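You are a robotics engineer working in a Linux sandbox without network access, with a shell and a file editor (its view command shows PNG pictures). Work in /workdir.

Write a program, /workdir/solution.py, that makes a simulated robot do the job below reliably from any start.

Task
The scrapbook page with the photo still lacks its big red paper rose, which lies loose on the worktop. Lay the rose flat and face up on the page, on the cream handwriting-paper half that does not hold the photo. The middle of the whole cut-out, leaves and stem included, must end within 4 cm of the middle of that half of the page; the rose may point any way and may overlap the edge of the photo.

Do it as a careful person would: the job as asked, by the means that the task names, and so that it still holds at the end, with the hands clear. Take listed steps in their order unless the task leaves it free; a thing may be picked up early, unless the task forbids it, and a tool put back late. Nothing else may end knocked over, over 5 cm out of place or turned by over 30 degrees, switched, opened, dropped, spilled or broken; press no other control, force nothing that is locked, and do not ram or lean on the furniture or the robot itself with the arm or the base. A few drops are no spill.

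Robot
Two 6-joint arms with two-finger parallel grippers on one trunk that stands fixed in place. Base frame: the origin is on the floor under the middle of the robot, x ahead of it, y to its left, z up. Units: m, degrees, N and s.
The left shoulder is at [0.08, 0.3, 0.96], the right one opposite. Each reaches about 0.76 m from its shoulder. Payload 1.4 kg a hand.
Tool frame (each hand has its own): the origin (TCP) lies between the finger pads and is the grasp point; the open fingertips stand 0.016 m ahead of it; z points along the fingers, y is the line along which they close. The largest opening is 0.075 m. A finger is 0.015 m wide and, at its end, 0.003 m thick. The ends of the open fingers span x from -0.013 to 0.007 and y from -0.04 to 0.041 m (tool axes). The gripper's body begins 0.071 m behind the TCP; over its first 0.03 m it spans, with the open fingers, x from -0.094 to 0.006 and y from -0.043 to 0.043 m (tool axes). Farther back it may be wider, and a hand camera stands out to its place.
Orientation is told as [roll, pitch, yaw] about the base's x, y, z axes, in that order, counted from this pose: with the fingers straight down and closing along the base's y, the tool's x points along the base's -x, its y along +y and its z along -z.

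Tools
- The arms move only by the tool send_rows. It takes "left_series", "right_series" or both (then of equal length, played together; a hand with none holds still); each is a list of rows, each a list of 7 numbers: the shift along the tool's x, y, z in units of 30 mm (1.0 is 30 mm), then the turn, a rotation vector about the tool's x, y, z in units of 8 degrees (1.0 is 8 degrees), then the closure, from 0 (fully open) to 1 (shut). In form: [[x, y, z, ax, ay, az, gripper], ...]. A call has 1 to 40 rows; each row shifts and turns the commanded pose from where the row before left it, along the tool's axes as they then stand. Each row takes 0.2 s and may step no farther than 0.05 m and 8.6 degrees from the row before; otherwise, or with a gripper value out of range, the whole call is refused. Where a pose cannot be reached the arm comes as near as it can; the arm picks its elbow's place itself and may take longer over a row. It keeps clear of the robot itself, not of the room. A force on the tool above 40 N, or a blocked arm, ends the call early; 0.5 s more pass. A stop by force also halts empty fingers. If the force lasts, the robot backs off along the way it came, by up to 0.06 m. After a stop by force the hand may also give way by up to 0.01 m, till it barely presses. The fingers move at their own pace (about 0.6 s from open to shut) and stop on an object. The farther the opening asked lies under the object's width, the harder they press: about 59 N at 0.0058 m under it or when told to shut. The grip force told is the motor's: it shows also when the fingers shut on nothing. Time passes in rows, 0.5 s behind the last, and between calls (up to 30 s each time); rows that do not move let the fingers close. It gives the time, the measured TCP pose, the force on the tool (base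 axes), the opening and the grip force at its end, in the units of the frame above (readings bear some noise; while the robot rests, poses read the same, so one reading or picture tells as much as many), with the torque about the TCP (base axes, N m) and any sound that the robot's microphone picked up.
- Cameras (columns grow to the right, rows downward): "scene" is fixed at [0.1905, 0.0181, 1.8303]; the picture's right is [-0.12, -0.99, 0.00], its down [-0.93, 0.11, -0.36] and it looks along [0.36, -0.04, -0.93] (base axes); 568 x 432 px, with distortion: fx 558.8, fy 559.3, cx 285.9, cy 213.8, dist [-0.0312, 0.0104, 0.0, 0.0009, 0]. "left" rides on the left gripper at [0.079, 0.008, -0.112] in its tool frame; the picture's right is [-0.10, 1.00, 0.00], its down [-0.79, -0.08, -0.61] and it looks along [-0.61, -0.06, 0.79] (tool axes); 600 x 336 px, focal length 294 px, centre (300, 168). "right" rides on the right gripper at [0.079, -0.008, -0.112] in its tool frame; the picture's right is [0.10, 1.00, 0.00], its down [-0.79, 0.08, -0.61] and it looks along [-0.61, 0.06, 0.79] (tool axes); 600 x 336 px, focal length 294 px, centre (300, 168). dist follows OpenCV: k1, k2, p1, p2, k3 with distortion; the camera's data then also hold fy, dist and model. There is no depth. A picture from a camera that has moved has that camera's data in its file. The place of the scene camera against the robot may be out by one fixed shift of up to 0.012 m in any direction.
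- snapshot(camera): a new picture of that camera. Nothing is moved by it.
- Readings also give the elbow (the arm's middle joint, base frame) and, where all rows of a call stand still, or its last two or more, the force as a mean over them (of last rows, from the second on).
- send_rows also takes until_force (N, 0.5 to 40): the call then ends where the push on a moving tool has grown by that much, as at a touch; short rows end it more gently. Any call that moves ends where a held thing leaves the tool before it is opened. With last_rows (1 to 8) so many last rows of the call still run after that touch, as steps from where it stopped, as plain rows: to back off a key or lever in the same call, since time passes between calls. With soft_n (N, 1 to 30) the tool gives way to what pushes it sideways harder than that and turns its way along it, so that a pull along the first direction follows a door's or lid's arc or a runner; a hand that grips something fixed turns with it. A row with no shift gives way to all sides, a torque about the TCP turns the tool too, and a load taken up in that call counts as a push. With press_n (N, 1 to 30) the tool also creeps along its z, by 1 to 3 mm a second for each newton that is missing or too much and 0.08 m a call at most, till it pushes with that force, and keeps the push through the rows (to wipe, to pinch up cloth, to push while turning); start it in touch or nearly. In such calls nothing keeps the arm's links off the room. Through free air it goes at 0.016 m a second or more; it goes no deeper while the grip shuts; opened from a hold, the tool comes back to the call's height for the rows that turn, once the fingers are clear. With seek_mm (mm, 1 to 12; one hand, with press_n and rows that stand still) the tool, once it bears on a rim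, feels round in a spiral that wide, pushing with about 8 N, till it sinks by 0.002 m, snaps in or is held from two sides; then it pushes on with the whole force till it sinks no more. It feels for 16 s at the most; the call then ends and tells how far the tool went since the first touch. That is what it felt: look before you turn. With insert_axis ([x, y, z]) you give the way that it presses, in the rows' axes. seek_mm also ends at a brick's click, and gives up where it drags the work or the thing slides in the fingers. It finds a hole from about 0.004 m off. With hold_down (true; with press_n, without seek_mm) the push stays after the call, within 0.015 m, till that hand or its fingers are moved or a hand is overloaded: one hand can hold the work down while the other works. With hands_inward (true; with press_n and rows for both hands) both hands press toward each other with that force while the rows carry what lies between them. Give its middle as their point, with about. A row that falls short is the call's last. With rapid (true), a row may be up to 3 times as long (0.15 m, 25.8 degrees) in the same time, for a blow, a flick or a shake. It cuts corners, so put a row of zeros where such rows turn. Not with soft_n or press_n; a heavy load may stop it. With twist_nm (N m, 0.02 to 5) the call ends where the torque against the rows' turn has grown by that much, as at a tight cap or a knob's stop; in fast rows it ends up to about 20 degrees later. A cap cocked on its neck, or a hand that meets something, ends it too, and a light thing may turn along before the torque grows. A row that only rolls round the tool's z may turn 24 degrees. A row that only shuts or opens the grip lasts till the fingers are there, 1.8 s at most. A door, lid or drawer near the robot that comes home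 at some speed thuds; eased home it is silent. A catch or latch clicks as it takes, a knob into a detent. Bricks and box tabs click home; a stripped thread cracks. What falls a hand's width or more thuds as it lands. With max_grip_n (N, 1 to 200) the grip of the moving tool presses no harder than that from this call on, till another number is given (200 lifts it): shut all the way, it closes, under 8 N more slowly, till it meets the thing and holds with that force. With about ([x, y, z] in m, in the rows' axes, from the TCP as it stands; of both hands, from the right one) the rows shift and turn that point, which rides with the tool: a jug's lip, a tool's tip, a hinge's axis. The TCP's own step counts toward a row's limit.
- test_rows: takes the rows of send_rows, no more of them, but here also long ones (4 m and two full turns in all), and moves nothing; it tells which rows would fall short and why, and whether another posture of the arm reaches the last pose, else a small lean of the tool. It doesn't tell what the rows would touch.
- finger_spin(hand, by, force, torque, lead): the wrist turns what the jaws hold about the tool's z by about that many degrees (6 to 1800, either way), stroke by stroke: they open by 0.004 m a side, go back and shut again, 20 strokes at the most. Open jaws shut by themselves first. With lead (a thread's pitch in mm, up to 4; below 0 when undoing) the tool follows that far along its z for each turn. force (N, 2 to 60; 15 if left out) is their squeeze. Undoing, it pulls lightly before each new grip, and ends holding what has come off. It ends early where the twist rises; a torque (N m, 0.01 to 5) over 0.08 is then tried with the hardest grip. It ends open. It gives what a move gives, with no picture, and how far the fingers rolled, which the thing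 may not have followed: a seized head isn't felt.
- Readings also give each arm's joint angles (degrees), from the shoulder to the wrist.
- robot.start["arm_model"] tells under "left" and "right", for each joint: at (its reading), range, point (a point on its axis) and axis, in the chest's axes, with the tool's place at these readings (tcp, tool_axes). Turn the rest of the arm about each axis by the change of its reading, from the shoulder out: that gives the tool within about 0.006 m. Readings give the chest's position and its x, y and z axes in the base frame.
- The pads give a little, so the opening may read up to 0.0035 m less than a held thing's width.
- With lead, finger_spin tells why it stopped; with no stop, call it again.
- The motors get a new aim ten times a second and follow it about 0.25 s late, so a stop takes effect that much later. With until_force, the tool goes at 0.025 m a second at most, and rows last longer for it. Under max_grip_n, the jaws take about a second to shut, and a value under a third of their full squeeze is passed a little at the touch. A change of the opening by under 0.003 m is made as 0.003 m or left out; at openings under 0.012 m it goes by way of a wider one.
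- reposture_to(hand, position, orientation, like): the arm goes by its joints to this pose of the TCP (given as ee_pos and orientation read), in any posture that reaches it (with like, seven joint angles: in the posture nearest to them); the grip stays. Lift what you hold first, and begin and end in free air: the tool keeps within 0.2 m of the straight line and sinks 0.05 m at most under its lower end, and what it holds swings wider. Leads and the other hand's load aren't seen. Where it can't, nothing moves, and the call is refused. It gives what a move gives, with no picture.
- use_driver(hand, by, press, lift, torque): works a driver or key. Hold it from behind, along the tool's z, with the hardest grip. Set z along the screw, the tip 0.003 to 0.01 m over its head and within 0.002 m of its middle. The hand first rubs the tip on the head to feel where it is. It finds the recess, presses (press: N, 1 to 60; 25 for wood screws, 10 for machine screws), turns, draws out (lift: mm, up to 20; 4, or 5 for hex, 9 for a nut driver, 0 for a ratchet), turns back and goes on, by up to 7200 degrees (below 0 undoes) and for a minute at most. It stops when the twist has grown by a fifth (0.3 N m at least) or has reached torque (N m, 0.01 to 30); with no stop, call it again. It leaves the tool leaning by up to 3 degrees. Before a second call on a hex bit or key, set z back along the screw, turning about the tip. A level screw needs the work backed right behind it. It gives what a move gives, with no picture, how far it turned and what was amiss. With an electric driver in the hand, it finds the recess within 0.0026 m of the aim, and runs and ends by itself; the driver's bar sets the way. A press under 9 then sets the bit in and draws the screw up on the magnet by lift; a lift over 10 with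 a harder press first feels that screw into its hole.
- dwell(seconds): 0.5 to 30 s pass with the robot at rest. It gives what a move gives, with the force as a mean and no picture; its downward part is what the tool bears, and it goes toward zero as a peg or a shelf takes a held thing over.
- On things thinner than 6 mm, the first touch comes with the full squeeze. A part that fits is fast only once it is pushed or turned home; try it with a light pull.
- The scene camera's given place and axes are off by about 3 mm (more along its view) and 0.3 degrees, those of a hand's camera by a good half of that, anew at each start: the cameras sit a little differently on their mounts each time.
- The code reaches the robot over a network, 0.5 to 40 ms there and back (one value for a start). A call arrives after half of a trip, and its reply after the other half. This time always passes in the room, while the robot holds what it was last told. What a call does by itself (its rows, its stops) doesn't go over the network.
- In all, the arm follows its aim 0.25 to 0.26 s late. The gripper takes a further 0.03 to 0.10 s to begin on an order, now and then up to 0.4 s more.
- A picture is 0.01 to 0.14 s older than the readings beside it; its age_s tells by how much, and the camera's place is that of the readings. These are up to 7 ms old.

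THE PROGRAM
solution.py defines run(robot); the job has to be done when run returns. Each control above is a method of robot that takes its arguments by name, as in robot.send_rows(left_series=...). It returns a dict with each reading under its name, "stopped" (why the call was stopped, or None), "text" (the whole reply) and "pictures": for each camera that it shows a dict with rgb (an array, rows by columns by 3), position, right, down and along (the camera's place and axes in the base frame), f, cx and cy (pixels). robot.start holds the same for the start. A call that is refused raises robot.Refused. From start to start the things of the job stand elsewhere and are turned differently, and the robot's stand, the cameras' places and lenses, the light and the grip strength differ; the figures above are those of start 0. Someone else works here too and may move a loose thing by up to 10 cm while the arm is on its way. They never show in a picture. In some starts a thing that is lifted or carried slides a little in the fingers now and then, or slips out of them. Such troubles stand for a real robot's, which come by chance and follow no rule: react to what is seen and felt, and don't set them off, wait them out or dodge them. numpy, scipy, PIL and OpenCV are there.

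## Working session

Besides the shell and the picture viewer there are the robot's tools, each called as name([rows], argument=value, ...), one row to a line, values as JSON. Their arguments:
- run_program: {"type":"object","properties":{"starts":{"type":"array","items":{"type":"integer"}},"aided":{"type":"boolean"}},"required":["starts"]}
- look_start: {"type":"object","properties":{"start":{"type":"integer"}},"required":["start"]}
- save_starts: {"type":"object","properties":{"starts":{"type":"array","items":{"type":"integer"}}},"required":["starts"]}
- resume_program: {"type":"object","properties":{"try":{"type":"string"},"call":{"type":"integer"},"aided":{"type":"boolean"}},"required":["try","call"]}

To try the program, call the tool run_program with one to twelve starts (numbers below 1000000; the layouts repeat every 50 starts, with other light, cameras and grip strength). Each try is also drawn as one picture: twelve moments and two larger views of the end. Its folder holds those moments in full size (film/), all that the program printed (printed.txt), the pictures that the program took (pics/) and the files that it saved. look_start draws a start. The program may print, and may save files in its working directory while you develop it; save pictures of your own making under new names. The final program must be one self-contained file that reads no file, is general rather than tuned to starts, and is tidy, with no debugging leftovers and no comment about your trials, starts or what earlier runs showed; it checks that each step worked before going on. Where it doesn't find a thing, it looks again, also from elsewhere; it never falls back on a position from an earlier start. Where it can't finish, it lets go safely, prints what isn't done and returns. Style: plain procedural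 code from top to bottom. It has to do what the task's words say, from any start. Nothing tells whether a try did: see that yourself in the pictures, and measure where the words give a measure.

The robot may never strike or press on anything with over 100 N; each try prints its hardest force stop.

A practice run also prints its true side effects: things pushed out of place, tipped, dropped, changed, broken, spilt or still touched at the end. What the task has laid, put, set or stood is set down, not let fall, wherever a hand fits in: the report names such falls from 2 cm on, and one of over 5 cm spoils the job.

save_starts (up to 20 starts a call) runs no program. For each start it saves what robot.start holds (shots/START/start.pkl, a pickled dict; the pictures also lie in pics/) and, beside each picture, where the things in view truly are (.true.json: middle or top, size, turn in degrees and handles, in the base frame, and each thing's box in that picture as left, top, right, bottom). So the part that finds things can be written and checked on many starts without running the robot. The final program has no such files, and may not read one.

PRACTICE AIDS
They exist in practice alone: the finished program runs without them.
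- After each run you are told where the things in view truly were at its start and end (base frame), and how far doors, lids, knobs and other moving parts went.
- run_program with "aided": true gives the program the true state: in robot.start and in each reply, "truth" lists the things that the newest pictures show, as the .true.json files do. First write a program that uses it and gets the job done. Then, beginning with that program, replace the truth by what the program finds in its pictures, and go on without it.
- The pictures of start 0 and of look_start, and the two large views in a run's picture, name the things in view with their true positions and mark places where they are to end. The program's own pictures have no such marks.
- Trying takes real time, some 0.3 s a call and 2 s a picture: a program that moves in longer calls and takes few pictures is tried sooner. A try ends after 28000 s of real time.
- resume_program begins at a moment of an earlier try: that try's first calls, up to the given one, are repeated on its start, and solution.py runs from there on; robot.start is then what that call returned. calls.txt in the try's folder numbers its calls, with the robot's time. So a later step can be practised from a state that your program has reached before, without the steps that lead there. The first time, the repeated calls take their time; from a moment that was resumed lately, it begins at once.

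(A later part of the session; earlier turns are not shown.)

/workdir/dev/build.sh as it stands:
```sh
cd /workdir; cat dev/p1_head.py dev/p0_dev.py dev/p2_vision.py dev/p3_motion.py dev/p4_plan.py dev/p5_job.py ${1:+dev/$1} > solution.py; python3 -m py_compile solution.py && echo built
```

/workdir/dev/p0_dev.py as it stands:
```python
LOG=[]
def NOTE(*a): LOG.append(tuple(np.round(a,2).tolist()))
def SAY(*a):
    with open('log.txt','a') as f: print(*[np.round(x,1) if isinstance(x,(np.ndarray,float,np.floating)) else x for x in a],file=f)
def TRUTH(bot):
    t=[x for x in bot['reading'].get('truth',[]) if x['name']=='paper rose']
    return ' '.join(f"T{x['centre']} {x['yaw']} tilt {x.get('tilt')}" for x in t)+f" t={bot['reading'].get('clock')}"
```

```bash
cd /workdir; cat dev/p2_vision.py
```

```text
# ---------------------------------------------------------------- poses

def shift(x, y, z):
    pose = np.eye(4)
    pose[:3, 3] = x, y, z
    return pose


def turn(x, y, z):
    """The turn by this rotation vector."""
    pose = np.eye(4)
    pose[:3, :3] = cv2.Rodrigues(np.radians([x, y, z], dtype=float))[0]
    return pose


def flat_pose(x, y, z, yaw):
    return shift(x, y, z) @ turn(0, 0, yaw)


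def yaw_of(pose):
    return np.degrees(np.arctan2(pose[1, 0], pose[0, 0]))


def slope_of(pose):
    return np.degrees(np.arccos(np.clip(pose[2, 2], -1, 1)))


def wrap(angle):
    return (angle + 180) % 360 - 180


def turned_about(point, rotation):
    return shift(*point) @ rotation @ shift(*-np.asarray(point))


def gap(a, b):
    """The level distance between two poses."""
    return np.linalg.norm(a[:2, 3] - b[:2, 3])


# ---------------------------------------------------------------- models of the rose and the page

def corners(text):
    return np.array([pair.split(",") for pair in text.split()], float)


def box(left, right, low, high):
    return np.array([[left, low], [right, low], [right, high], [left, high]], float)


def region(*polygons):
    """A mask of these polygons at four pixels a mm."""
    mask = np.zeros((4 * CANVAS, 4 * CANVAS), np.uint8)
    cv2.fillPoly(mask, [np.int32(4 * p + 2 * CANVAS) for p in polygons], 1)
    return mask


def paint(layers):
    canvas = np.zeros((4 * CANVAS, 4 * CANVAS, 4), np.float32)
    for mask, colour in layers:
        canvas[mask > 0] = (*colour, 1)
    return cv2.resize(canvas, (CANVAS, CANVAS), interpolation=cv2.INTER_AREA)


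def rose_model():
    card = region(corners(ROSE_OUTLINE), *map(corners, ROSE_HOLES))
    inside_border = cv2.distanceTransform(card, cv2.DIST_L2, 5) > 7
    return paint([(card, CREAM), (inside_border, LEAF), (region(*map(corners, ROSE_WHITES)), CREAM),
                  (region(corners(ROSE_BLOOM)), RED)])


def page_model():
    """The page as one reads it: chalkboard at +y, the photo at +x, the handwriting paper at -x."""
    repeats = np.arange(-168, 160, 63)
    blocks = [box(max(x, -152), min(x + 28, 152), 31, 76) for x in repeats]
    stripes = [box(x + d, x + d + 6, 31, 76) for x in repeats[:-1] for d in (36, 49)]
    flowers = cv2.ellipse2Poly((34, -64), (34, 26), 0, 0, 360, 20)
    return paint([(region(box(-152, 152, -151, 151)), DARK), (region(box(-152, 152, -129, 79)), CREAM),
                  (region(box(-152, -22, 90, 144), box(-14, 152, 102, 151)), (90, 86, 82)),
                  (region(*blocks), RED), (region(*stripes), (110, 70, 70)),
                  (region(box(-16, 104, -130, 37)), GREY), (region(box(-9, 92, -122, 27)), DARK),
                  (region(box(-9, 66, -52, 11)), (195, 185, 175)), (region(flowers), (130, 55, 48))])


# ---------------------------------------------------------------- finding a model in a picture

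def take_view(picture):
    """A picture without distortion, with its lens matrix, its camera's pose and a mask of the usable pixels."""
    lens = np.array([[picture["f"], 0, picture["cx"] - 0.5],
                     [0, picture.get("fy", picture["f"]), picture["cy"] - 0.5], [0, 0, 1]])
    rgb = np.asarray(picture["rgb"], np.float32)
    usable = np.ones(rgb.shape[:2], np.float32)
    if picture.get("dist") is not None:
        rgb, usable = (cv2.undistort(image, lens, np.asarray(picture["dist"], float)) for image in (rgb, usable))
    camera = shift(*picture["position"])
    camera[:3, :3] = Rotation.from_matrix(np.array([picture[axis] for axis in ("right", "down", "along")]).T).as_matrix()
    return {"rgb": rgb, "lens": lens, "camera": camera, "usable": np.float32(usable > 0.99)}


def pixels_of(view, pose, points):
    """Where points given in the frame of a pose show in the view."""
    seen = (view["lens"] @ (np.linalg.inv(view["camera"]) @ pose)[:3]) @ np.c_[points, np.ones(len(points))].T
    return np.float32(seen[:2] / np.maximum(seen[2], 0.005)).T


def hide_fingers(view, tool, opening):
    for side in (-1, 1):
        finger = np.array([[x, side * (opening / 2 + y), z] for x, y, z in FINGER_HULL])
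        cv2.fillConvexPoly(view["usable"], cv2.convexHull(np.int32(pixels_of(view, tool, finger))), 0)
    view["usable"][int(0.75 * len(view["usable"])):] = 0


def plane_to_pixels(view, pose):
    return view["lens"] @ (np.linalg.inv(view["camera"]) @ pose)[:3, [0, 1, 3]]


def blur(image, sigma, weight=None):
    if weight is None:
        return cv2.GaussianBlur(image, (0, 0), sigma)
    return blur(image * weight[..., None], sigma) / (blur(weight, sigma)[..., None] + 1e-4)


def features(rgb, usable, sigma):
    """Local contrast in brightness and in redness, freed of the strength and colour of the light."""
    channels = np.dstack([rgb[..., 1], rgb[..., 0] - rgb[..., 1]])
    band = (blur(channels, sigma, usable) - blur(channels, 3 * sigma, usable)) * usable[..., None]
    return band / np.sqrt(blur(band * band, 3 * sigma) + np.float32([6, 12]) ** 2)


def sample(image, pixels):
    return cv2.remap(image, pixels[:, None], None, cv2.INTER_LINEAR)[:, 0]


def candidates(view, model, planes, span, twist, sigma):
    """The four likeliest poses of the model on any of the planes, within span and twist of the plane's origin."""
    cell = 0.004
    size = int(CANVAS * 0.001 / cell)
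    wide = size + 2 * int(span / cell)
    grid = np.array([[cell, 0, -cell * (wide - 1) / 2], [0, cell, -cell * (wide - 1) / 2], [0, 0, 1]])
    small = cv2.resize(model, (size, size), interpolation=cv2.INTER_AREA)
    patterns = [features(small[..., :3] + (1 - small[..., 3:]) * np.float32(ground), np.ones((size, size), np.float32),
                         sigma) * blur(small[..., 3], 1)[..., None] for ground in (DARK, CREAM)]
    found = []
    for plane in planes:
        to_pixels = plane_to_pixels(view, plane) @ grid
        top, usable = (cv2.warpPerspective(image, to_pixels, (wide, wide), flags=cv2.WARP_INVERSE_MAP | cv2.INTER_LINEAR)
                       for image in (blur(view["rgb"], 0.8), view["usable"]))
        ahead = np.tensordot(to_pixels[2, 1::-1], np.indices((wide, wide)), 1) + to_pixels[2, 2] > 0
        top = features(top, np.float32((usable > 0.99) & ahead), sigma)
        for yaw in range(-twist, twist + 1, 4):
            spin = cv2.getRotationMatrix2D(((size - 1) / 2,) * 2, -float(yaw), 1)
            for pattern in patterns:
                scores = cv2.matchTemplate(top, cv2.warpAffine(pattern, spin, (size, size)), cv2.TM_CCORR)
                _, score, _, place = cv2.minMaxLoc(scores)
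                x, y = (np.array(place) - (wide - size) / 2) * cell
                found.append((score, plane @ flat_pose(x, y, 0, yaw)))
    chosen = []
    for _, pose in sorted(found, key=lambda entry: -entry[0]):
        if len(chosen) < 4 and all(gap(pose, other) > 0.012 or abs(wrap(yaw_of(pose) - yaw_of(other))) > 6
                                   for other in chosen):
            chosen.append(pose)
    return chosen


def draw(view, model, pose):
    """The view as it would be with the model at this pose, on the blurred surroundings."""
    high, wide = view["usable"].shape
    double = np.array([[2, 0, 0.5], [0, 2, 0.5], [0, 0, 1]])
    layer = cv2.warpPerspective(model, double @ plane_to_pixels(view, pose) @ CANVAS_TO_PLANE, (2 * wide, 2 * high))
    layer = cv2.resize(layer, (wide, high), interpolation=cv2.INTER_AREA)
    around = view["usable"] * (cv2.dilate(layer[..., 3], np.ones((3, 3))) < 0.02)
    return layer[..., :3] + (1 - layer[..., 3:]) * blur(view["rgb"], 6, around)


def likeness_of(a, b):
    return float((a * b).sum() / np.sqrt((a * a).sum() * (b * b).sum() + 1e-6))


def nudged(pose, step):
    """The pose after a small step: three shifts in mm and three turns in half degrees, in its own axes."""
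    return pose @ shift(*step[:3] * 0.001) @ turn(*step[3:] * 0.5)


def fit(view, model, pose, sigmas, keep_level):
    """Refine a pose from coarse to fine. Gives it with the likeness (up to 1) and the share of the model in view."""
    rows, columns = np.nonzero(cv2.dilate(model[..., 3], np.ones((9, 9)))[::2, ::2] > 0.5)
    points = np.c_[2 * columns, 2 * rows, np.ones(len(rows))] @ CANVAS_TO_PLANE.T * [1, 1, 0]
    points = points[::1 + len(points) // 9000]
    free = np.eye(6)[[0, 1, 5]] if keep_level else np.eye(6)
    usable = cv2.erode(view["usable"], np.ones((3, 3)))
    for sigma in sigmas:
        actual = features(view["rgb"], view["usable"], sigma)
        drawn = features(draw(view, model, pose), view["usable"], sigma)
        pixels = pixels_of(view, pose, points)
        wanted, in_view = sample(drawn, pixels), sample(usable, pixels)
        gradient = np.dstack([sample(np.gradient(drawn, axis=axis), pixels) for axis in (1, 0)])
        flows = np.array([pixels_of(view, nudged(pose, 0.1 * step), points) - pixels for step in free]) / 0.1
        for _ in range(8):
            pixels = pixels_of(view, pose, points)
            weight = np.minimum(in_view, sample(usable, pixels))[:, None]
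            seen = sample(actual, pixels)
            slopes = (np.einsum("nca,kna->knc", gradient, flows) * weight).reshape(len(free), -1).astype(float)
            step = np.linalg.solve(slopes @ slopes.T + 0.3 * np.eye(len(free)), slopes @ (-seen * weight).ravel()
                                   + slopes @ (wanted * weight).ravel() * likeness_of(seen * weight, wanted * weight))
            pose = nudged(pose, 1.4 * step @ free / max(1, np.abs(step).max() / 6))
    return pose, likeness_of(seen * weight, wanted * weight), float(weight.mean())


def best_fit(view, model, poses, sigmas, keep_level):
    """The first of the poses that fits well, else the one that fits best; None if none is like the model."""
    best, best_likeness = None, LIKE_ENOUGH
    for guess in poses:
        pose, likeness, share = fit(view, model, guess, sigmas, keep_level)
        NOTE(likeness, share)
        if likeness > best_likeness and share > 0.3:
            best, best_likeness = pose, likeness
        if best_likeness > SURELY_LIKE:
            break
    return best


def find_from_above(view, model, height, near=None):
    """The model's pose on a level plane in the scene camera's view, anywhere before the robot or near a pose."""
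    if near is None:
        poses = candidates(view, model, [shift(0.55, -0.1, height)], 0.5, 180, 0.6)
    else:
        plane = flat_pose(near[0, 3], near[1, 3], height, yaw_of(near))
        poses = candidates(view, model, [plane], 0.13, 20, 0.6)
    return best_fit(view, model, poses, (2, 1.2, 0.8), True)


def find_from_hand(view, model, near, span=0.13, twist=12):
    """The model's full pose in a hand camera's view, which may look some degrees higher or lower than it is told."""
    eye, across = view["camera"][:3, 3], view["camera"][:3, 0]
    planes = [turned_about(eye, turn(*across * error)) @ near for error in (0, -2, 2, -4.5, 4.5)]
    return best_fit(view, model, [near] + candidates(view, model, planes, span, twist, 1.0), (5, 3, 2, 1.3, 1.3), False)
```

```bash
cd /workdir; cat dev/p3_motion.py dev/p4_plan.py
```

```text
# ---------------------------------------------------------------- moving

def measured(bot, hand):
    pose = shift(*bot["reading"][hand + "_ee_pos"])
    pose[:3, :3] = Rotation.from_euler("xyz", bot["reading"][hand + "_orientation"], degrees=True).as_matrix()
    return pose @ FINGERS_DOWN


def tool_over(spot):
    """The tool's pose with its fingertips on this spot, leaning along the spot's x."""
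    return spot @ turn(0, -LEAN, 0) @ FINGERS_DOWN @ shift(*-FINGERTIP)


def spot_of(tool):
    return tool @ np.linalg.inv(tool_over(np.eye(4)))


def grip_spot(name):
    """Where the fingertips stand for a grip, in the rose's frame."""
    return flat_pose(GRIPS[name].x / 1000, GRIPS[name].y / 1000, -CARD, GRIPS[name].heading)


def rotation_vector(pose):
    return Rotation.from_matrix(pose[:3, :3]).as_rotvec(degrees=True)


def line(start, end, step=0.03, twist=6):
    """Poses on the straight way from start to end, a row apart."""
    way, spin = end[:3, 3] - start[:3, 3], rotation_vector(np.linalg.inv(start) @ end)
    count = int(max(np.linalg.norm(way) / step, np.linalg.norm(spin) / twist)) + 1
    return [shift(*way * part) @ start @ turn(*spin * part) for part in np.arange(1, count + 1) / count]


def within_reach(hand, tool):
    """The pose, drawn toward the shoulder as far as is needed to reach it."""
    inward = (SHOULDER[hand] - tool[:3, 3]) * [1, 1, 0]
    tries = np.array([shift(*inward * part) @ tool for part in np.arange(0, 0.15, 0.002)])
    return tries[np.argmax(np.minimum(reach_margin(hand, tries), 0.003))]


def follow(bot, hand, poses, **options):
    """Move the tool through these poses. Gives False if the move was stopped or fell short."""
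    rows = []
    for wanted in poses:
        for pose in line(bot["aim"][hand], within_reach(hand, wanted), 0.045, 8):
            step = np.linalg.inv(bot["aim"][hand]) @ pose
            rows.append([*(step[:3, 3] / 0.03).tolist(), *(rotation_vector(step) / 8).tolist(), bot["closure"][hand]])
            bot["aim"][hand] = pose
    for first in range(0, len(rows), 40):
        bot["reading"] = bot["robot"].send_rows(**{hand + "_series": rows[first:first + 40]}, **options)
        if bot["reading"]["stopped"] or "out of reach" in bot["reading"]["text"]:
            print("A move ended early:", bot["reading"]["stopped"] or "out of reach")
            SAY("!!! stopped", bot["reading"]["stopped"], [l for l in bot["reading"]["text"].split("\n") if "out of reach" in l], bot["reading"][hand + "_joint angles"], len(rows))  # DEV
            bot["aim"][hand] = measured(bot, hand)
            return False
    return True


def move(bot, hand, pose, step=0.03):
    return follow(bot, hand, line(bot["aim"][hand], pose, step))


def set_opening(bot, hand, opening, **options):
    bot["closure"][hand] = 1 - opening / FULL_OPENING
    follow(bot, hand, [bot["aim"][hand]] * 3, **options)
    return bot["reading"][hand + "_width"]


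def look(bot, camera):
    reply = bot["robot"].snapshot(camera=camera)
    bot["reading"]["truth"] = reply.get("truth", [])  # DEV
    view = take_view(reply["pictures"][camera])
    if camera in SIDE:
        hide_fingers(view, measured(bot, camera), bot["reading"][camera + "_width"])
    return view


def reach_margin(hand, tools):
    """How far each of these tool poses lies within the arm's reach and joint ranges (a degree counts as 2 mm)."""
    wrist = (tools @ WRIST_IN_TOOL)[..., :3] - SHOULDER[hand]
    radius = np.hypot(wrist[..., 0], wrist[..., 1])
    out = wrist * [1, 1, 0] / radius[..., None]
    across = np.cross([0, 0, 1], out)
    pitch = np.pi - np.arctan2((tools[..., :3, 2] * out).sum(-1), -tools[..., 2, 2])
    roll = np.arctan2((tools[..., :3, 0] * across).sum(-1), (tools[..., :3, 1] * across).sum(-1))
    ahead, above = radius - 0.02 - WRIST_LINK * np.sin(pitch), wrist[..., 2] - WRIST_LINK * np.cos(pitch)
    stretch = np.hypot(ahead, above)
    bend = np.arccos(np.clip((stretch ** 2 - UPPER_ARM ** 2 - FOREARM ** 2) / (2 * UPPER_ARM * FOREARM), -1, 1))
    shoulder = np.arctan2(ahead, above) - np.arctan2(FOREARM * np.sin(bend), UPPER_ARM + FOREARM * np.cos(bend))
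    elbow = np.degrees(bend) + 13.8
    wrist_bend = np.degrees(pitch - shoulder) - elbow
    spare = np.minimum.reduce([88 - np.abs(wrist_bend), 118 - np.abs(np.degrees(roll)), 160 - elbow])
    return np.minimum(UPPER_ARM + FOREARM - stretch, 0.002 * spare)


# ---------------------------------------------------------------- planning

def goal_of(page):
    return page @ shift(*FREE_HALF)


def strain(hand, spots):
    """The price of holding the rose at each of these spots: it rises steeply toward the end of the reach."""
    margin = reach_margin(hand, spots @ tool_over(shift(0, 0, CARRY_HEIGHT)))
    return np.where(margin > -0.035, 3 * np.exp(-margin / 0.012), np.inf)


def plan_move(rose, page, failures):
    """The first of the cheapest series of moves that ends with the rose on the goal: hand, grip and target.

    The rose may be put down on the bare worktop beside the page, or, held by its stem, on or short of the goal.
    """
    goal = goal_of(page)[:3, 3]
    toward = (SHOULDER["right"] - goal) * [1, 1, 0]
    places = [(goal + short * toward / np.linalg.norm(toward), (short / 0.015) ** 2 if short < 0.02 else np.inf, True)
              for short in (0, 0.008, 0.016, 0.04, 0.07)]
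    places += [((page @ shift(x, y, 0))[:3, 3], np.inf, False) for x in (0.31, 0.35, 0.39) for y in (-0.04, 0, 0.04)]
    yaws = np.arange(0, 360, 5)
    targets = np.array([flat_pose(*place[:2], place[2] + CARD, yaw) @ shift(*-MIDDLE)
                        for place, _, _ in places for yaw in yaws])
    to_finish = np.repeat([price for _, price, _ in places], len(yaws))
    on_page = np.repeat([flag for _, _, flag in places], len(yaws))
    holds = {(hand, name): strain(hand, targets @ grip_spot(name)) + np.where(on_page & (name != "stem"), np.inf, 0)
             for hand in SIDE for name in GRIPS}
    prices = {name: grip.price + failures[name] for name, grip in GRIPS.items()}
    for _ in range(3):
        for (hand, name), hold in holds.items():
            to_finish = np.minimum(to_finish, hold + prices[name] + np.min(hold + to_finish))
    totals = {(hand, name): strain(hand, rose @ grip_spot(name)) + prices[name] + hold + to_finish
              for (hand, name), hold in holds.items()}
    hand, name = min(totals, key=lambda key: totals[key].min())
    choice = totals[hand, name].argmin()
    return (hand, name, targets[choice], on_page[choice]) if np.isfinite(totals[hand, name][choice]) else None
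```

```bash
cd /workdir; cat dev/p5_job.py
```

```text
# ---------------------------------------------------------------- looking

def park(bot, hand, far=False):
    """Lift the hand straight up and take it out of the scene camera's way."""
    aim = bot["aim"][hand]
    move(bot, hand, shift(0, 0, max(0, WORKTOP + 0.07 - aim[2, 3])) @ aim, 0.02)
    x, y, heading = (0.2, 0.66, 70) if far else (0.36, 0.52, 30)
    move(bot, hand, tool_over(flat_pose(x, y * SIDE[hand], WORKTOP + 0.1, heading * SIDE[hand])), 0.04)


def view_from_over_worktop(bot, hand):
    """A hand camera's view of its side of the worktop, and the place in the middle of that view."""
    spot = flat_pose(0.36, 0.25 * SIDE[hand], WORKTOP + 0.13, -15 * SIDE[hand])
    move(bot, hand, tool_over(spot @ turn(0, 25, 0)), 0.04)
    view = look(bot, hand)
    park(bot, hand)
    return view, spot @ shift(0.2, 0, -0.13)


def survey(bot):
    """The poses of the rose and the page, each None if no camera finds it."""
    found = {"rose": None, "page": None}
    for attempt, camera in enumerate(("scene", "scene", "right", "left")):
        LOG.clear()  # DEV
        if attempt == 1:
            for hand in SIDE:
                park(bot, hand, far=True)
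        view, middle = (look(bot, camera), None) if camera == "scene" else view_from_over_worktop(bot, camera)
        for name, height in (("rose", WORKTOP + CARD), ("page", WORKTOP)):
            if found[name] is None:
                pose = (find_from_above(view, bot[name], height) if camera == "scene"
                        else find_from_hand(view, bot[name], middle, 0.25, 180))
                if pose is not None:
                    found[name] = flat_pose(pose[0, 3], pose[1, 3], height, yaw_of(pose))
                    if name == "rose":
                        hide_rose(view, pose)
        SAY("survey", camera, *[None if p is None else np.r_[p[:2, 3] * 1000, yaw_of(p)] for p in found.values()], LOG, TRUTH(bot))  # DEV
        if all(pose is not None for pose in found.values()):
            break
    return found["rose"], found["page"]


def hide_rose(view, rose):
    outline = corners(ROSE_OUTLINE) / 1000 @ np.eye(2, 3)
    cv2.fillPoly(view["usable"], [np.int32(pixels_of(view, rose, outline))], 0)


# ---------------------------------------------------------------- handling the rose

def offset(bot, hand, spot):
    """Where the fingertips are, in the frame of a spot."""
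    return (np.linalg.inv(spot) @ spot_of(measured(bot, hand)))[:3, 3]


def hover_pose(hand, spot):
    """The tool's pose just over a spot, leaning a little more where that is needed to reach it; else None."""
    for extra in (0, 2, 4, 6):
        tool = tool_over(spot @ shift(0, 0, HOVER_HEIGHT) @ turn(0, -extra, 0))
        if reach_margin(hand, tool) > 0.004:
            return tool
    return None


def approach(bot, hand, rose, place):
    """Come down to just over a place on the rose, following the rose till it lies still. Gives its pose, or None."""
    whole_in_view = shift(min(0, np.linalg.inv(place)[0, 3]) - 0.03, 0, 0.06)
    low = False
    for _ in range(8):
        tool = hover_pose(hand, rose @ place) if low else tool_over(rose @ place @ whole_in_view)
        if tool is None or not move(bot, hand, tool, 0.015 if low else 0.035):
            return None
        LOG.clear()  # DEV
        seen = find_from_hand(look(bot, hand), bot["rose"], rose)
        if seen is None: SAY("   not seen", low, LOG, TRUTH(bot))  # DEV
        if seen is None and not low:
            return None
        change = np.inf if seen is None else np.linalg.norm(((seen - rose) @ place)[:3, 3])
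        if seen is not None: SAY("   low" if low else "   high", "chg", change * 1000, "tip", offset(bot, hand, seen @ place) * 1000, "tilt", rotation_vector(seen @ turn(0, 0, -yaw_of(seen)))[:2], LOG, TRUTH(bot))  # DEV
        if low and change < 0.006:
            return seen
        rose, low = rose if seen is None else seen, change < 0.035
    return None


def land(bot, hand, spot):
    """Lower the fingertips onto the spot in small steps. Gives False if they come to stand on the card."""
    before = np.inf
    trace = []  # DEV
    for _ in range(16):
        x, y, z = offset(bot, hand, spot)
        trace.append(np.round(np.r_[x, y, z, (np.linalg.inv(spot) @ spot_of(bot["aim"][hand]))[2, 3]] * 1000, 1).tolist())  # DEV
        down = z < -0.002 or (z < 0.0025 and before - z < 0.0008)
        if down or (np.linalg.inv(spot) @ spot_of(bot["aim"][hand]))[2, 3] < -0.012:
            break
        before, steer = z, 0.5 if z > CARD + 0.001 else 0
        step = spot[:3, :3] @ [-steer * x, -steer * y, -0.004 if z > 0.008 else -0.0025]
        if not move(bot, hand, shift(*step) @ bot["aim"][hand]):
            return False
    SAY("   land", trace[0], "..", *trace[-4:], bot["reading"][hand + "_ft_force"])  # DEV
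    return z < 0.0025 and move(bot, hand, shift(0, 0, 0.003) @ bot["aim"][hand])


def holds(bot, hand, name):
    """Whether the fingers are shut on something as wide as the card is at this grip."""
    width = 1000 * bot["reading"][hand + "_width"]
    return bot["closure"][hand] == 1 and max(2, GRIPS[name].width - 6) < width < GRIPS[name].width + 4


def take_hold(bot, hand, name, rose):
    """Pinch the rose at one of the grips. Gives its pose as the hand's camera sees it, or None if it isn't held."""
    bot["closure"][hand] = 1 - GRIPS[name].opening / 1000 / FULL_OPENING
    rose = approach(bot, hand, rose, grip_spot(name))
    if rose is None or not land(bot, hand, rose @ grip_spot(name)):
        return None
    set_opening(bot, hand, 0, max_grip_n=GRIPS[name].force)
    SAY("   closed", bot["reading"][hand + "_width"] * 1000, offset(bot, hand, rose @ grip_spot(name)) * 1000)  # DEV
    return rose if holds(bot, hand, name) else None


def bearing(hand, pose):
    x, y, _ = pose[:3, 3] - SHOULDER[hand]
    return np.degrees(np.arctan2(y, x))


def slanted(hand, spot, slant):
    """A level spot as the arm's readings have it: they are off by a slant that turns with the arm's bearing."""
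    return turned_about(spot[:3, 3], turn(*turn(0, 0, bearing(hand, spot))[:3, :3] @ slant)) @ spot


def bring(bot, hand, name, rose, target, onto_page):
    """Carry or draw the held rose to just over the target. Gives whether it is still held there."""
    tips = spot_of(measured(bot, hand))
    level, place = flat_pose(*tips[:3, 3], yaw_of(tips)), grip_spot(name)
    slant = rotation_vector(turn(0, 0, -bearing(hand, level)) @ rose @ turn(0, 0, bearing(hand, level) - yaw_of(rose)))
    lift = shift(0, 0, CARRY_HEIGHT) @ turn(0, -1.5, 0) if name == "stem" else shift(0, 0, DRAW_HEIGHT)
    lift = lift @ np.linalg.inv(slanted(hand, level, slant)) @ tips
    if not move(bot, hand, tool_over(slanted(hand, level, slant) @ lift), 0.008) or not holds(bot, hand, name):
        return False
    SAY("   lifted", offset(bot, hand, level) * 1000)  # DEV

    start = level @ np.linalg.inv(place)
    way, swing = (target - start)[:3, 3] * [1, 1, 0], yaw_of(target @ place) - yaw_of(level)
    parts = np.linspace(0, 1, int(max(np.linalg.norm(way) / 0.015, abs(swing) / 3.5)) + 3)[1:]
    spots = [shift(*way * (1 - (1 - part) ** 1.5)) @ start @ turn(0, 0, swing * part) @ place for part in parts]
    if not follow(bot, hand, [tool_over(slanted(hand, spot, slant) @ lift) for spot in spots]):
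        return False
    SAY("   brought", bot["reading"][hand + "_width"] * 1000, offset(bot, hand, spots[-1]) * 1000)  # DEV

    if onto_page and holds(bot, hand, name):
        LOG.clear()  # DEV
        height = WORKTOP + CARD + offset(bot, hand, spots[-1])[2]
        seen = find_from_above(look(bot, "scene"), bot["rose"], height, target)
        if seen is not None:
            x, y, _, _ = (target - seen) @ [*MIDDLE, 1]
            SAY("   over goal", np.r_[x, y] * 1000, wrap(yaw_of(seen) - yaw_of(target)), LOG, TRUTH(bot))  # DEV
            move(bot, hand, shift(x, y, 0) @ bot["aim"][hand], 0.012)
    return holds(bot, hand, name)


def set_down(bot, hand):
    """Lower the hand in small steps till it sinks no more."""
    heights = [measured(bot, hand)[2, 3]]
    trace = []  # DEV
    while len(heights) < 20 and move(bot, hand, shift(0, 0, -0.003) @ bot["aim"][hand]):
        heights.append(measured(bot, hand)[2, 3])
        trace.append(np.round(np.r_[heights[-1] - WORKTOP, heights[-1] - bot["aim"][hand][2, 3]] * 1000, 1).tolist())  # DEV
        if len(heights) > 2 and heights[-3] - heights[-1] < 0.0015 and heights[-1] - bot["aim"][hand][2, 3] > 0.008:
            break
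    SAY("   set down", *trace[-6:])  # DEV
    move(bot, hand, shift(0, 0, 0.005) @ bot["aim"][hand])


def let_go(bot, hand, name):
    """Set down what is held, open the fingers a little and take the hand away."""
    if bot["closure"][hand] == 1:
        if bot["reading"][hand + "_width"] > 0.002:
            set_down(bot, hand)
        set_opening(bot, hand, GRIPS[name].opening / 1000, max_grip_n=200)
    park(bot, hand)


# ---------------------------------------------------------------- the job

def run(robot):
    bot = {"robot": robot, "reading": robot.start, "closure": dict.fromkeys(SIDE, 0.0),
           "rose": rose_model(), "page": page_model()}
    bot["aim"] = {hand: measured(bot, hand) for hand in SIDE}
    for hand in SIDE:
        park(bot, hand)

    failures = dict.fromkeys(GRIPS, 0)
    for moves in range(MOST_MOVES + 1):
        rose, page = survey(bot)
        if rose is None or page is None:
            print("Not done: no camera finds the", "rose." if rose is None else "page.")
            return
        miss = gap(rose @ shift(*MIDDLE), goal_of(page))
        if miss < CLOSE_ENOUGH:
            SAY("DONE", miss * 1000, "moves", moves)  # DEV
            print(f"Done: the rose lies {1000 * miss:.0f} mm from the middle of the page's free half.")
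            return
        plan = plan_move(rose, page, failures)
        if plan is None or moves == MOST_MOVES:
            print(f"Not done: the rose is {1000 * miss:.0f} mm from its place, and no hand gets it there.")
            return

        hand, name, target, onto_page = plan
        SAY("DO", hand, name, "heading", yaw_of(rose @ grip_spot(name)), "to", target[:2, 3] * 1000, yaw_of(target), onto_page)  # DEV
        rose = take_hold(bot, hand, name, rose)
        if rose is None or not bring(bot, hand, name, rose, target, onto_page):
            print(f"The {hand} hand missed or lost the rose at its {name}; looking again.")
            SAY("   FAILED", bot["reading"][hand + "_width"] * 1000, TRUTH(bot))  # DEV
            failures[name] += 1
        let_go(bot, hand, name)
```

```bash
cd /workdir; sh dev/build.sh
```

```text
built
```

run_program(starts=[0,1,2,22], aided=true)

```text
start 0: the program ran to its end; ended at 41 s after 28 calls; force stops 0; side effects: none; picture: runs/014_start0/film.png
truly, at the start (base frame, m): paper rose middle [0.621, -0.231, 0.903], turned -83.0 degrees; scrapbook page middle [0.57, 0.1, 0.9], turned -90.0 degrees; park photo middle [0.522, 0.058, 0.901], turned -90.0 degrees; foam square middle [0.683, 0.369, 0.901], turned -90.0 degrees; foam square middle [0.683, 0.381, 0.901], turned -90.0 degrees; foam square middle [0.683, 0.393, 0.901], turned -90.0 degrees; foam square middle [0.695, 0.331, 0.901], turned -90.0 degrees; foam square middle [0.683, 0.406, 0.901], turned -90.0 degrees; foam square middle [0.695, 0.344, 0.901], turned -90.0 degrees; top middle drawer unit drawer middle [0.627, 0.1, 0.779], slid to 0.0 (shut 0.0, open 0.475); foam square middle [0.695, 0.356, 0.901], turned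 -90.0 degrees; top right drawer unit drawer middle [0.627, -0.5, 0.779], slid to 0.0 (shut 0.0, open 0.475); foam square middle [0.695, 0.369, 0.901], turned -90.0 degrees; foam square middle [0.695, 0.381, 0.901], turned -90.0 degrees; foam square middle [0.695, 0.393, 0.901], turned -90.0 degrees; foam square middle [0.708, 0.307, 0.901], turned -90.0 degrees
truly, at the end (base frame, m): paper rose middle [0.568, 0.177, 0.903], turned -46.0 degrees; scrapbook page middle [0.57, 0.1, 0.9], turned -90.0 degrees; foam square middle [0.683, 0.406, 0.901], turned -90.0 degrees; foam square middle [0.683, 0.393, 0.901], turned -90.0 degrees; top right drawer unit drawer middle [0.627, -0.5, 0.779], slid to 0.0 (shut 0.0, open 0.475); foam square middle [0.683, 0.381, 0.901], turned -90.0 degrees; foam square middle [0.695, 0.406, 0.901], turned -90.0 degrees; foam square middle [0.683, 0.369, 0.901], turned -90.0 degrees; foam square middle [0.695, 0.393, 0.901], turned -90.0 degrees; foam square middle [0.695, 0.381, 0.901], turned -90.0 degrees; foam square middle [0.708, 0.406, 0.901], turned -90.0 degrees; foam square middle [0.695, 0.369, 0.901], turned -90.0 degrees; foam square middle [0.708, 0.393, 0.901], turned -90.0 degrees; foam square middle [0.695, 0.356, 0.901], turned -90.0 degrees; foam square middle [0.708, 0.381, 0.901], turned -90.0 degrees; foam square middle [0.695, 0.344, 0.901], turned -90.0 degrees
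truly, parts that move: top middle drawer unit drawer slides from 0 (shut) to 475 (open) mm: 0 at the start, 0 to 0 on the way, 0 at the end; top right drawer unit drawer slides from 0 (shut) to 475 (open) mm: 0 at the start, 0 to 0 on the way, 0 at the end
Done: the rose lies 6 mm from the middle of the page's free half.

start 1: the program ran to its end; ended at 177 s after 139 calls; force stops 0; side effects: paper rose was let fall 3 cm into its place; picture: runs/014_start1/film.png
truly, at the start (base frame, m): paper rose middle [0.566, -0.35, 0.903], turned 95.0 degrees; scrapbook page middle [0.57, 0.05, 0.9], turned -90.0 degrees; park photo middle [0.522, 0.008, 0.901], turned -90.0 degrees; top middle drawer unit drawer middle [0.627, 0.05, 0.779], slid to 0.0 (shut 0.0, open 0.475); top right drawer unit drawer middle [0.627, -0.55, 0.779], slid to 0.0 (shut 0.0, open 0.475)
truly, at the end (base frame, m): paper rose middle [0.569, 0.121, 0.903], turned -49.0 degrees; scrapbook page middle [0.57, 0.05, 0.9], turned -90.0 degrees; top right drawer unit drawer middle [0.627, -0.55, 0.779], slid to 0.0 (shut 0.0, open 0.475); top left drawer unit drawer middle [0.627, 0.65, 0.779], slid to 0.0 (shut 0.0, open 0.475)
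truly, parts that move: top middle drawer unit drawer slides from 0 (shut) to 475 (open) mm: 0 at the start, 0 to 0 on the way, 0 at the end; top right drawer unit drawer slides from 0 (shut) to 475 (open) mm: 0 at the start, 0 to 0 on the way, 0 at the end; top left drawer unit drawer slides from 0 (shut) to 475 (open) mm: 0 at the start, 0 to 0 on the way, 0 at the end; second right drawer unit drawer slides from 0 (shut) to 475 (open) mm: 0 at the start, 0 to 0 on the way, 0 at the end; second middle drawer unit drawer slides from 0 (shut) to 475 (open) mm: 0 at the start, 0 to 0 on the way, 0 at the end
The right hand missed or lost the rose at its thorn from its tip; looking again.
The right hand missed or lost the rose at its thorn from its tip; looking again.
The right hand missed or lost the rose at its thorn from its tip; looking again.
Done: the rose lies 1 mm from the middle of the page's free half.

start 2: the program ran to its end; ended at 107 s after 87 calls; force stops 0; side effects: none; picture: runs/014_start2/film.png
truly, at the start (base frame, m): paper rose middle [0.539, -0.241, 0.903], turned -16.0 degrees; scrapbook page middle [0.57, 0.1, 0.9], turned -90.0 degrees; park photo middle [0.522, 0.058, 0.901], turned -90.0 degrees; foam square middle [0.683, 0.369, 0.901], turned -90.0 degrees; foam square middle [0.683, 0.381, 0.901], turned -90.0 degrees; foam square middle [0.683, 0.393, 0.901], turned -90.0 degrees; foam square middle [0.695, 0.331, 0.901], turned -90.0 degrees; foam square middle [0.683, 0.406, 0.901], turned -90.0 degrees; foam square middle [0.695, 0.344, 0.901], turned -90.0 degrees; top middle drawer unit drawer middle [0.627, 0.1, 0.779], slid to 0.0 (shut 0.0, open 0.475); top right drawer unit drawer middle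 [0.627, -0.5, 0.779], slid to 0.0 (shut 0.0, open 0.475); foam square middle [0.695, 0.356, 0.901], turned -90.0 degrees; foam square middle [0.695, 0.369, 0.901], turned -90.0 degrees; foam square middle [0.695, 0.381, 0.901], turned -90.0 degrees; foam square middle [0.695, 0.393, 0.901], turned -90.0 degrees; foam square middle [0.708, 0.307, 0.901], turned -90.0 degrees
truly, at the end (base frame, m): paper rose middle [0.566, 0.153, 0.904], turned -45.0 degrees; scrapbook page middle [0.57, 0.1, 0.9], turned -90.0 degrees; foam square middle [0.683, 0.406, 0.901], turned -90.0 degrees; foam square middle [0.683, 0.393, 0.901], turned -90.0 degrees; top right drawer unit drawer middle [0.627, -0.5, 0.779], slid to 0.0 (shut 0.0, open 0.475); foam square middle [0.683, 0.381, 0.901], turned -90.0 degrees; foam square middle [0.695, 0.406, 0.901], turned -90.0 degrees; foam square middle [0.683, 0.369, 0.901], turned -90.0 degrees; foam square middle [0.695, 0.393, 0.901], turned -90.0 degrees; foam square middle [0.695, 0.381, 0.901], turned -90.0 degrees; foam square middle [0.708, 0.406, 0.901], turned -90.0 degrees; foam square middle [0.695, 0.369, 0.901], turned -90.0 degrees; foam square middle [0.708, 0.393, 0.901], turned -90.0 degrees; foam square middle [0.695, 0.356, 0.901], turned -90.0 degrees; foam square middle [0.708, 0.381, 0.901], turned -90.0 degrees; foam square middle [0.695, 0.344, 0.901], turned -90.0 degrees
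truly, parts that move: top middle drawer unit drawer slides from 0 (shut) to 475 (open) mm: 0 at the start, 0 to 0 on the way, 0 at the end; top right drawer unit drawer slides from 0 (shut) to 475 (open) mm: 0 at the start, 0 to 0 on the way, 0 at the end; second right drawer unit drawer slides from 0 (shut) to 475 (open) mm: 0 at the start, 0 to 0 on the way, 0 at the end; second middle drawer unit drawer slides from 0 (shut) to 475 (open) mm: 0 at the start, 0 to 0 on the way, 0 at the end
The right hand missed or lost the rose at its thorn from its root; looking again.
The right hand missed or lost the rose at its thorn from its root; looking again.
Done: the rose lies 19 mm from the middle of the page's free half.

start 22: the program ran to its end; ended at 135 s after 102 calls; force stops 0; side effects: none; picture: runs/014_start22/film.png
truly, at the start (base frame, m): paper rose middle [0.58, -0.26, 0.903], turned 52.0 degrees; scrapbook page middle [0.57, 0.1, 0.9], turned -90.0 degrees; park photo middle [0.522, 0.058, 0.901], turned -90.0 degrees; foam square middle [0.683, 0.369, 0.901], turned -90.0 degrees; foam square middle [0.683, 0.381, 0.901], turned -90.0 degrees; foam square middle [0.683, 0.393, 0.901], turned -90.0 degrees; foam square middle [0.695, 0.331, 0.901], turned -90.0 degrees; foam square middle [0.683, 0.406, 0.901], turned -90.0 degrees; foam square middle [0.695, 0.344, 0.901], turned -90.0 degrees; top middle drawer unit drawer middle [0.627, 0.1, 0.779], slid to 0.0 (shut 0.0, open 0.475); foam square middle [0.695, 0.356, 0.901], turned -90.0 degrees; foam square middle [0.695, 0.369, 0.901], turned -90.0 degrees; top right drawer unit drawer middle [0.627, -0.5, 0.779], slid to 0.0 (shut 0.0, open 0.475); foam square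 middle [0.695, 0.381, 0.901], turned -90.0 degrees; foam square middle [0.695, 0.393, 0.901], turned -90.0 degrees; foam square middle [0.708, 0.307, 0.901], turned -90.0 degrees
truly, at the end (base frame, m): paper rose middle [0.57, 0.175, 0.903], turned -47.0 degrees; scrapbook page middle [0.57, 0.1, 0.9], turned -90.0 degrees; foam square middle [0.683, 0.406, 0.901], turned -90.0 degrees; foam square middle [0.683, 0.393, 0.901], turned -90.0 degrees; foam square middle [0.683, 0.381, 0.901], turned -90.0 degrees; foam square middle [0.695, 0.406, 0.901], turned -90.0 degrees; top right drawer unit drawer middle [0.627, -0.5, 0.779], slid to 0.0 (shut 0.0, open 0.475); foam square middle [0.683, 0.369, 0.901], turned -90.0 degrees; foam square middle [0.695, 0.393, 0.901], turned -90.0 degrees; foam square middle [0.695, 0.381, 0.901], turned -90.0 degrees; foam square middle [0.708, 0.406, 0.901], turned -90.0 degrees; foam square middle [0.695, 0.369, 0.901], turned -90.0 degrees; foam square middle [0.708, 0.393, 0.901], turned -90.0 degrees; foam square middle [0.695, 0.356, 0.901], turned -90.0 degrees; foam square middle [0.708, 0.381, 0.901], turned -90.0 degrees; foam square middle [0.695, 0.344, 0.901], turned -90.0 degrees
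truly, parts that move: top middle drawer unit drawer slides from 0 (shut) to 475 (open) mm: 0 at the start, 0 to 0 on the way, 0 at the end; top right drawer unit drawer slides from 0 (shut) to 475 (open) mm: 0 at the start, 0 to 0 on the way, 0 at the end; second right drawer unit drawer slides from 0 (shut) to 475 (open) mm: 0 at the start, 0 to 0 on the way, 0 at the end; second middle drawer unit drawer slides from 0 (shut) to 475 (open) mm: 0 at the start, 0 to 0 on the way, 0 at the end
A move ended early: stopped in row 4 (right hand): the held thing left the tool; the commanded pose is now the measured one
The right hand missed or lost the rose at its low leaves from above; looking again.
A move ended early: stopped in row 8 (right hand): the held thing left the tool; the commanded pose is now the measured one
The right hand missed or lost the rose at its low leaves from above; looking again.
Done: the rose lies 4 mm from the middle of the page's free half.
```

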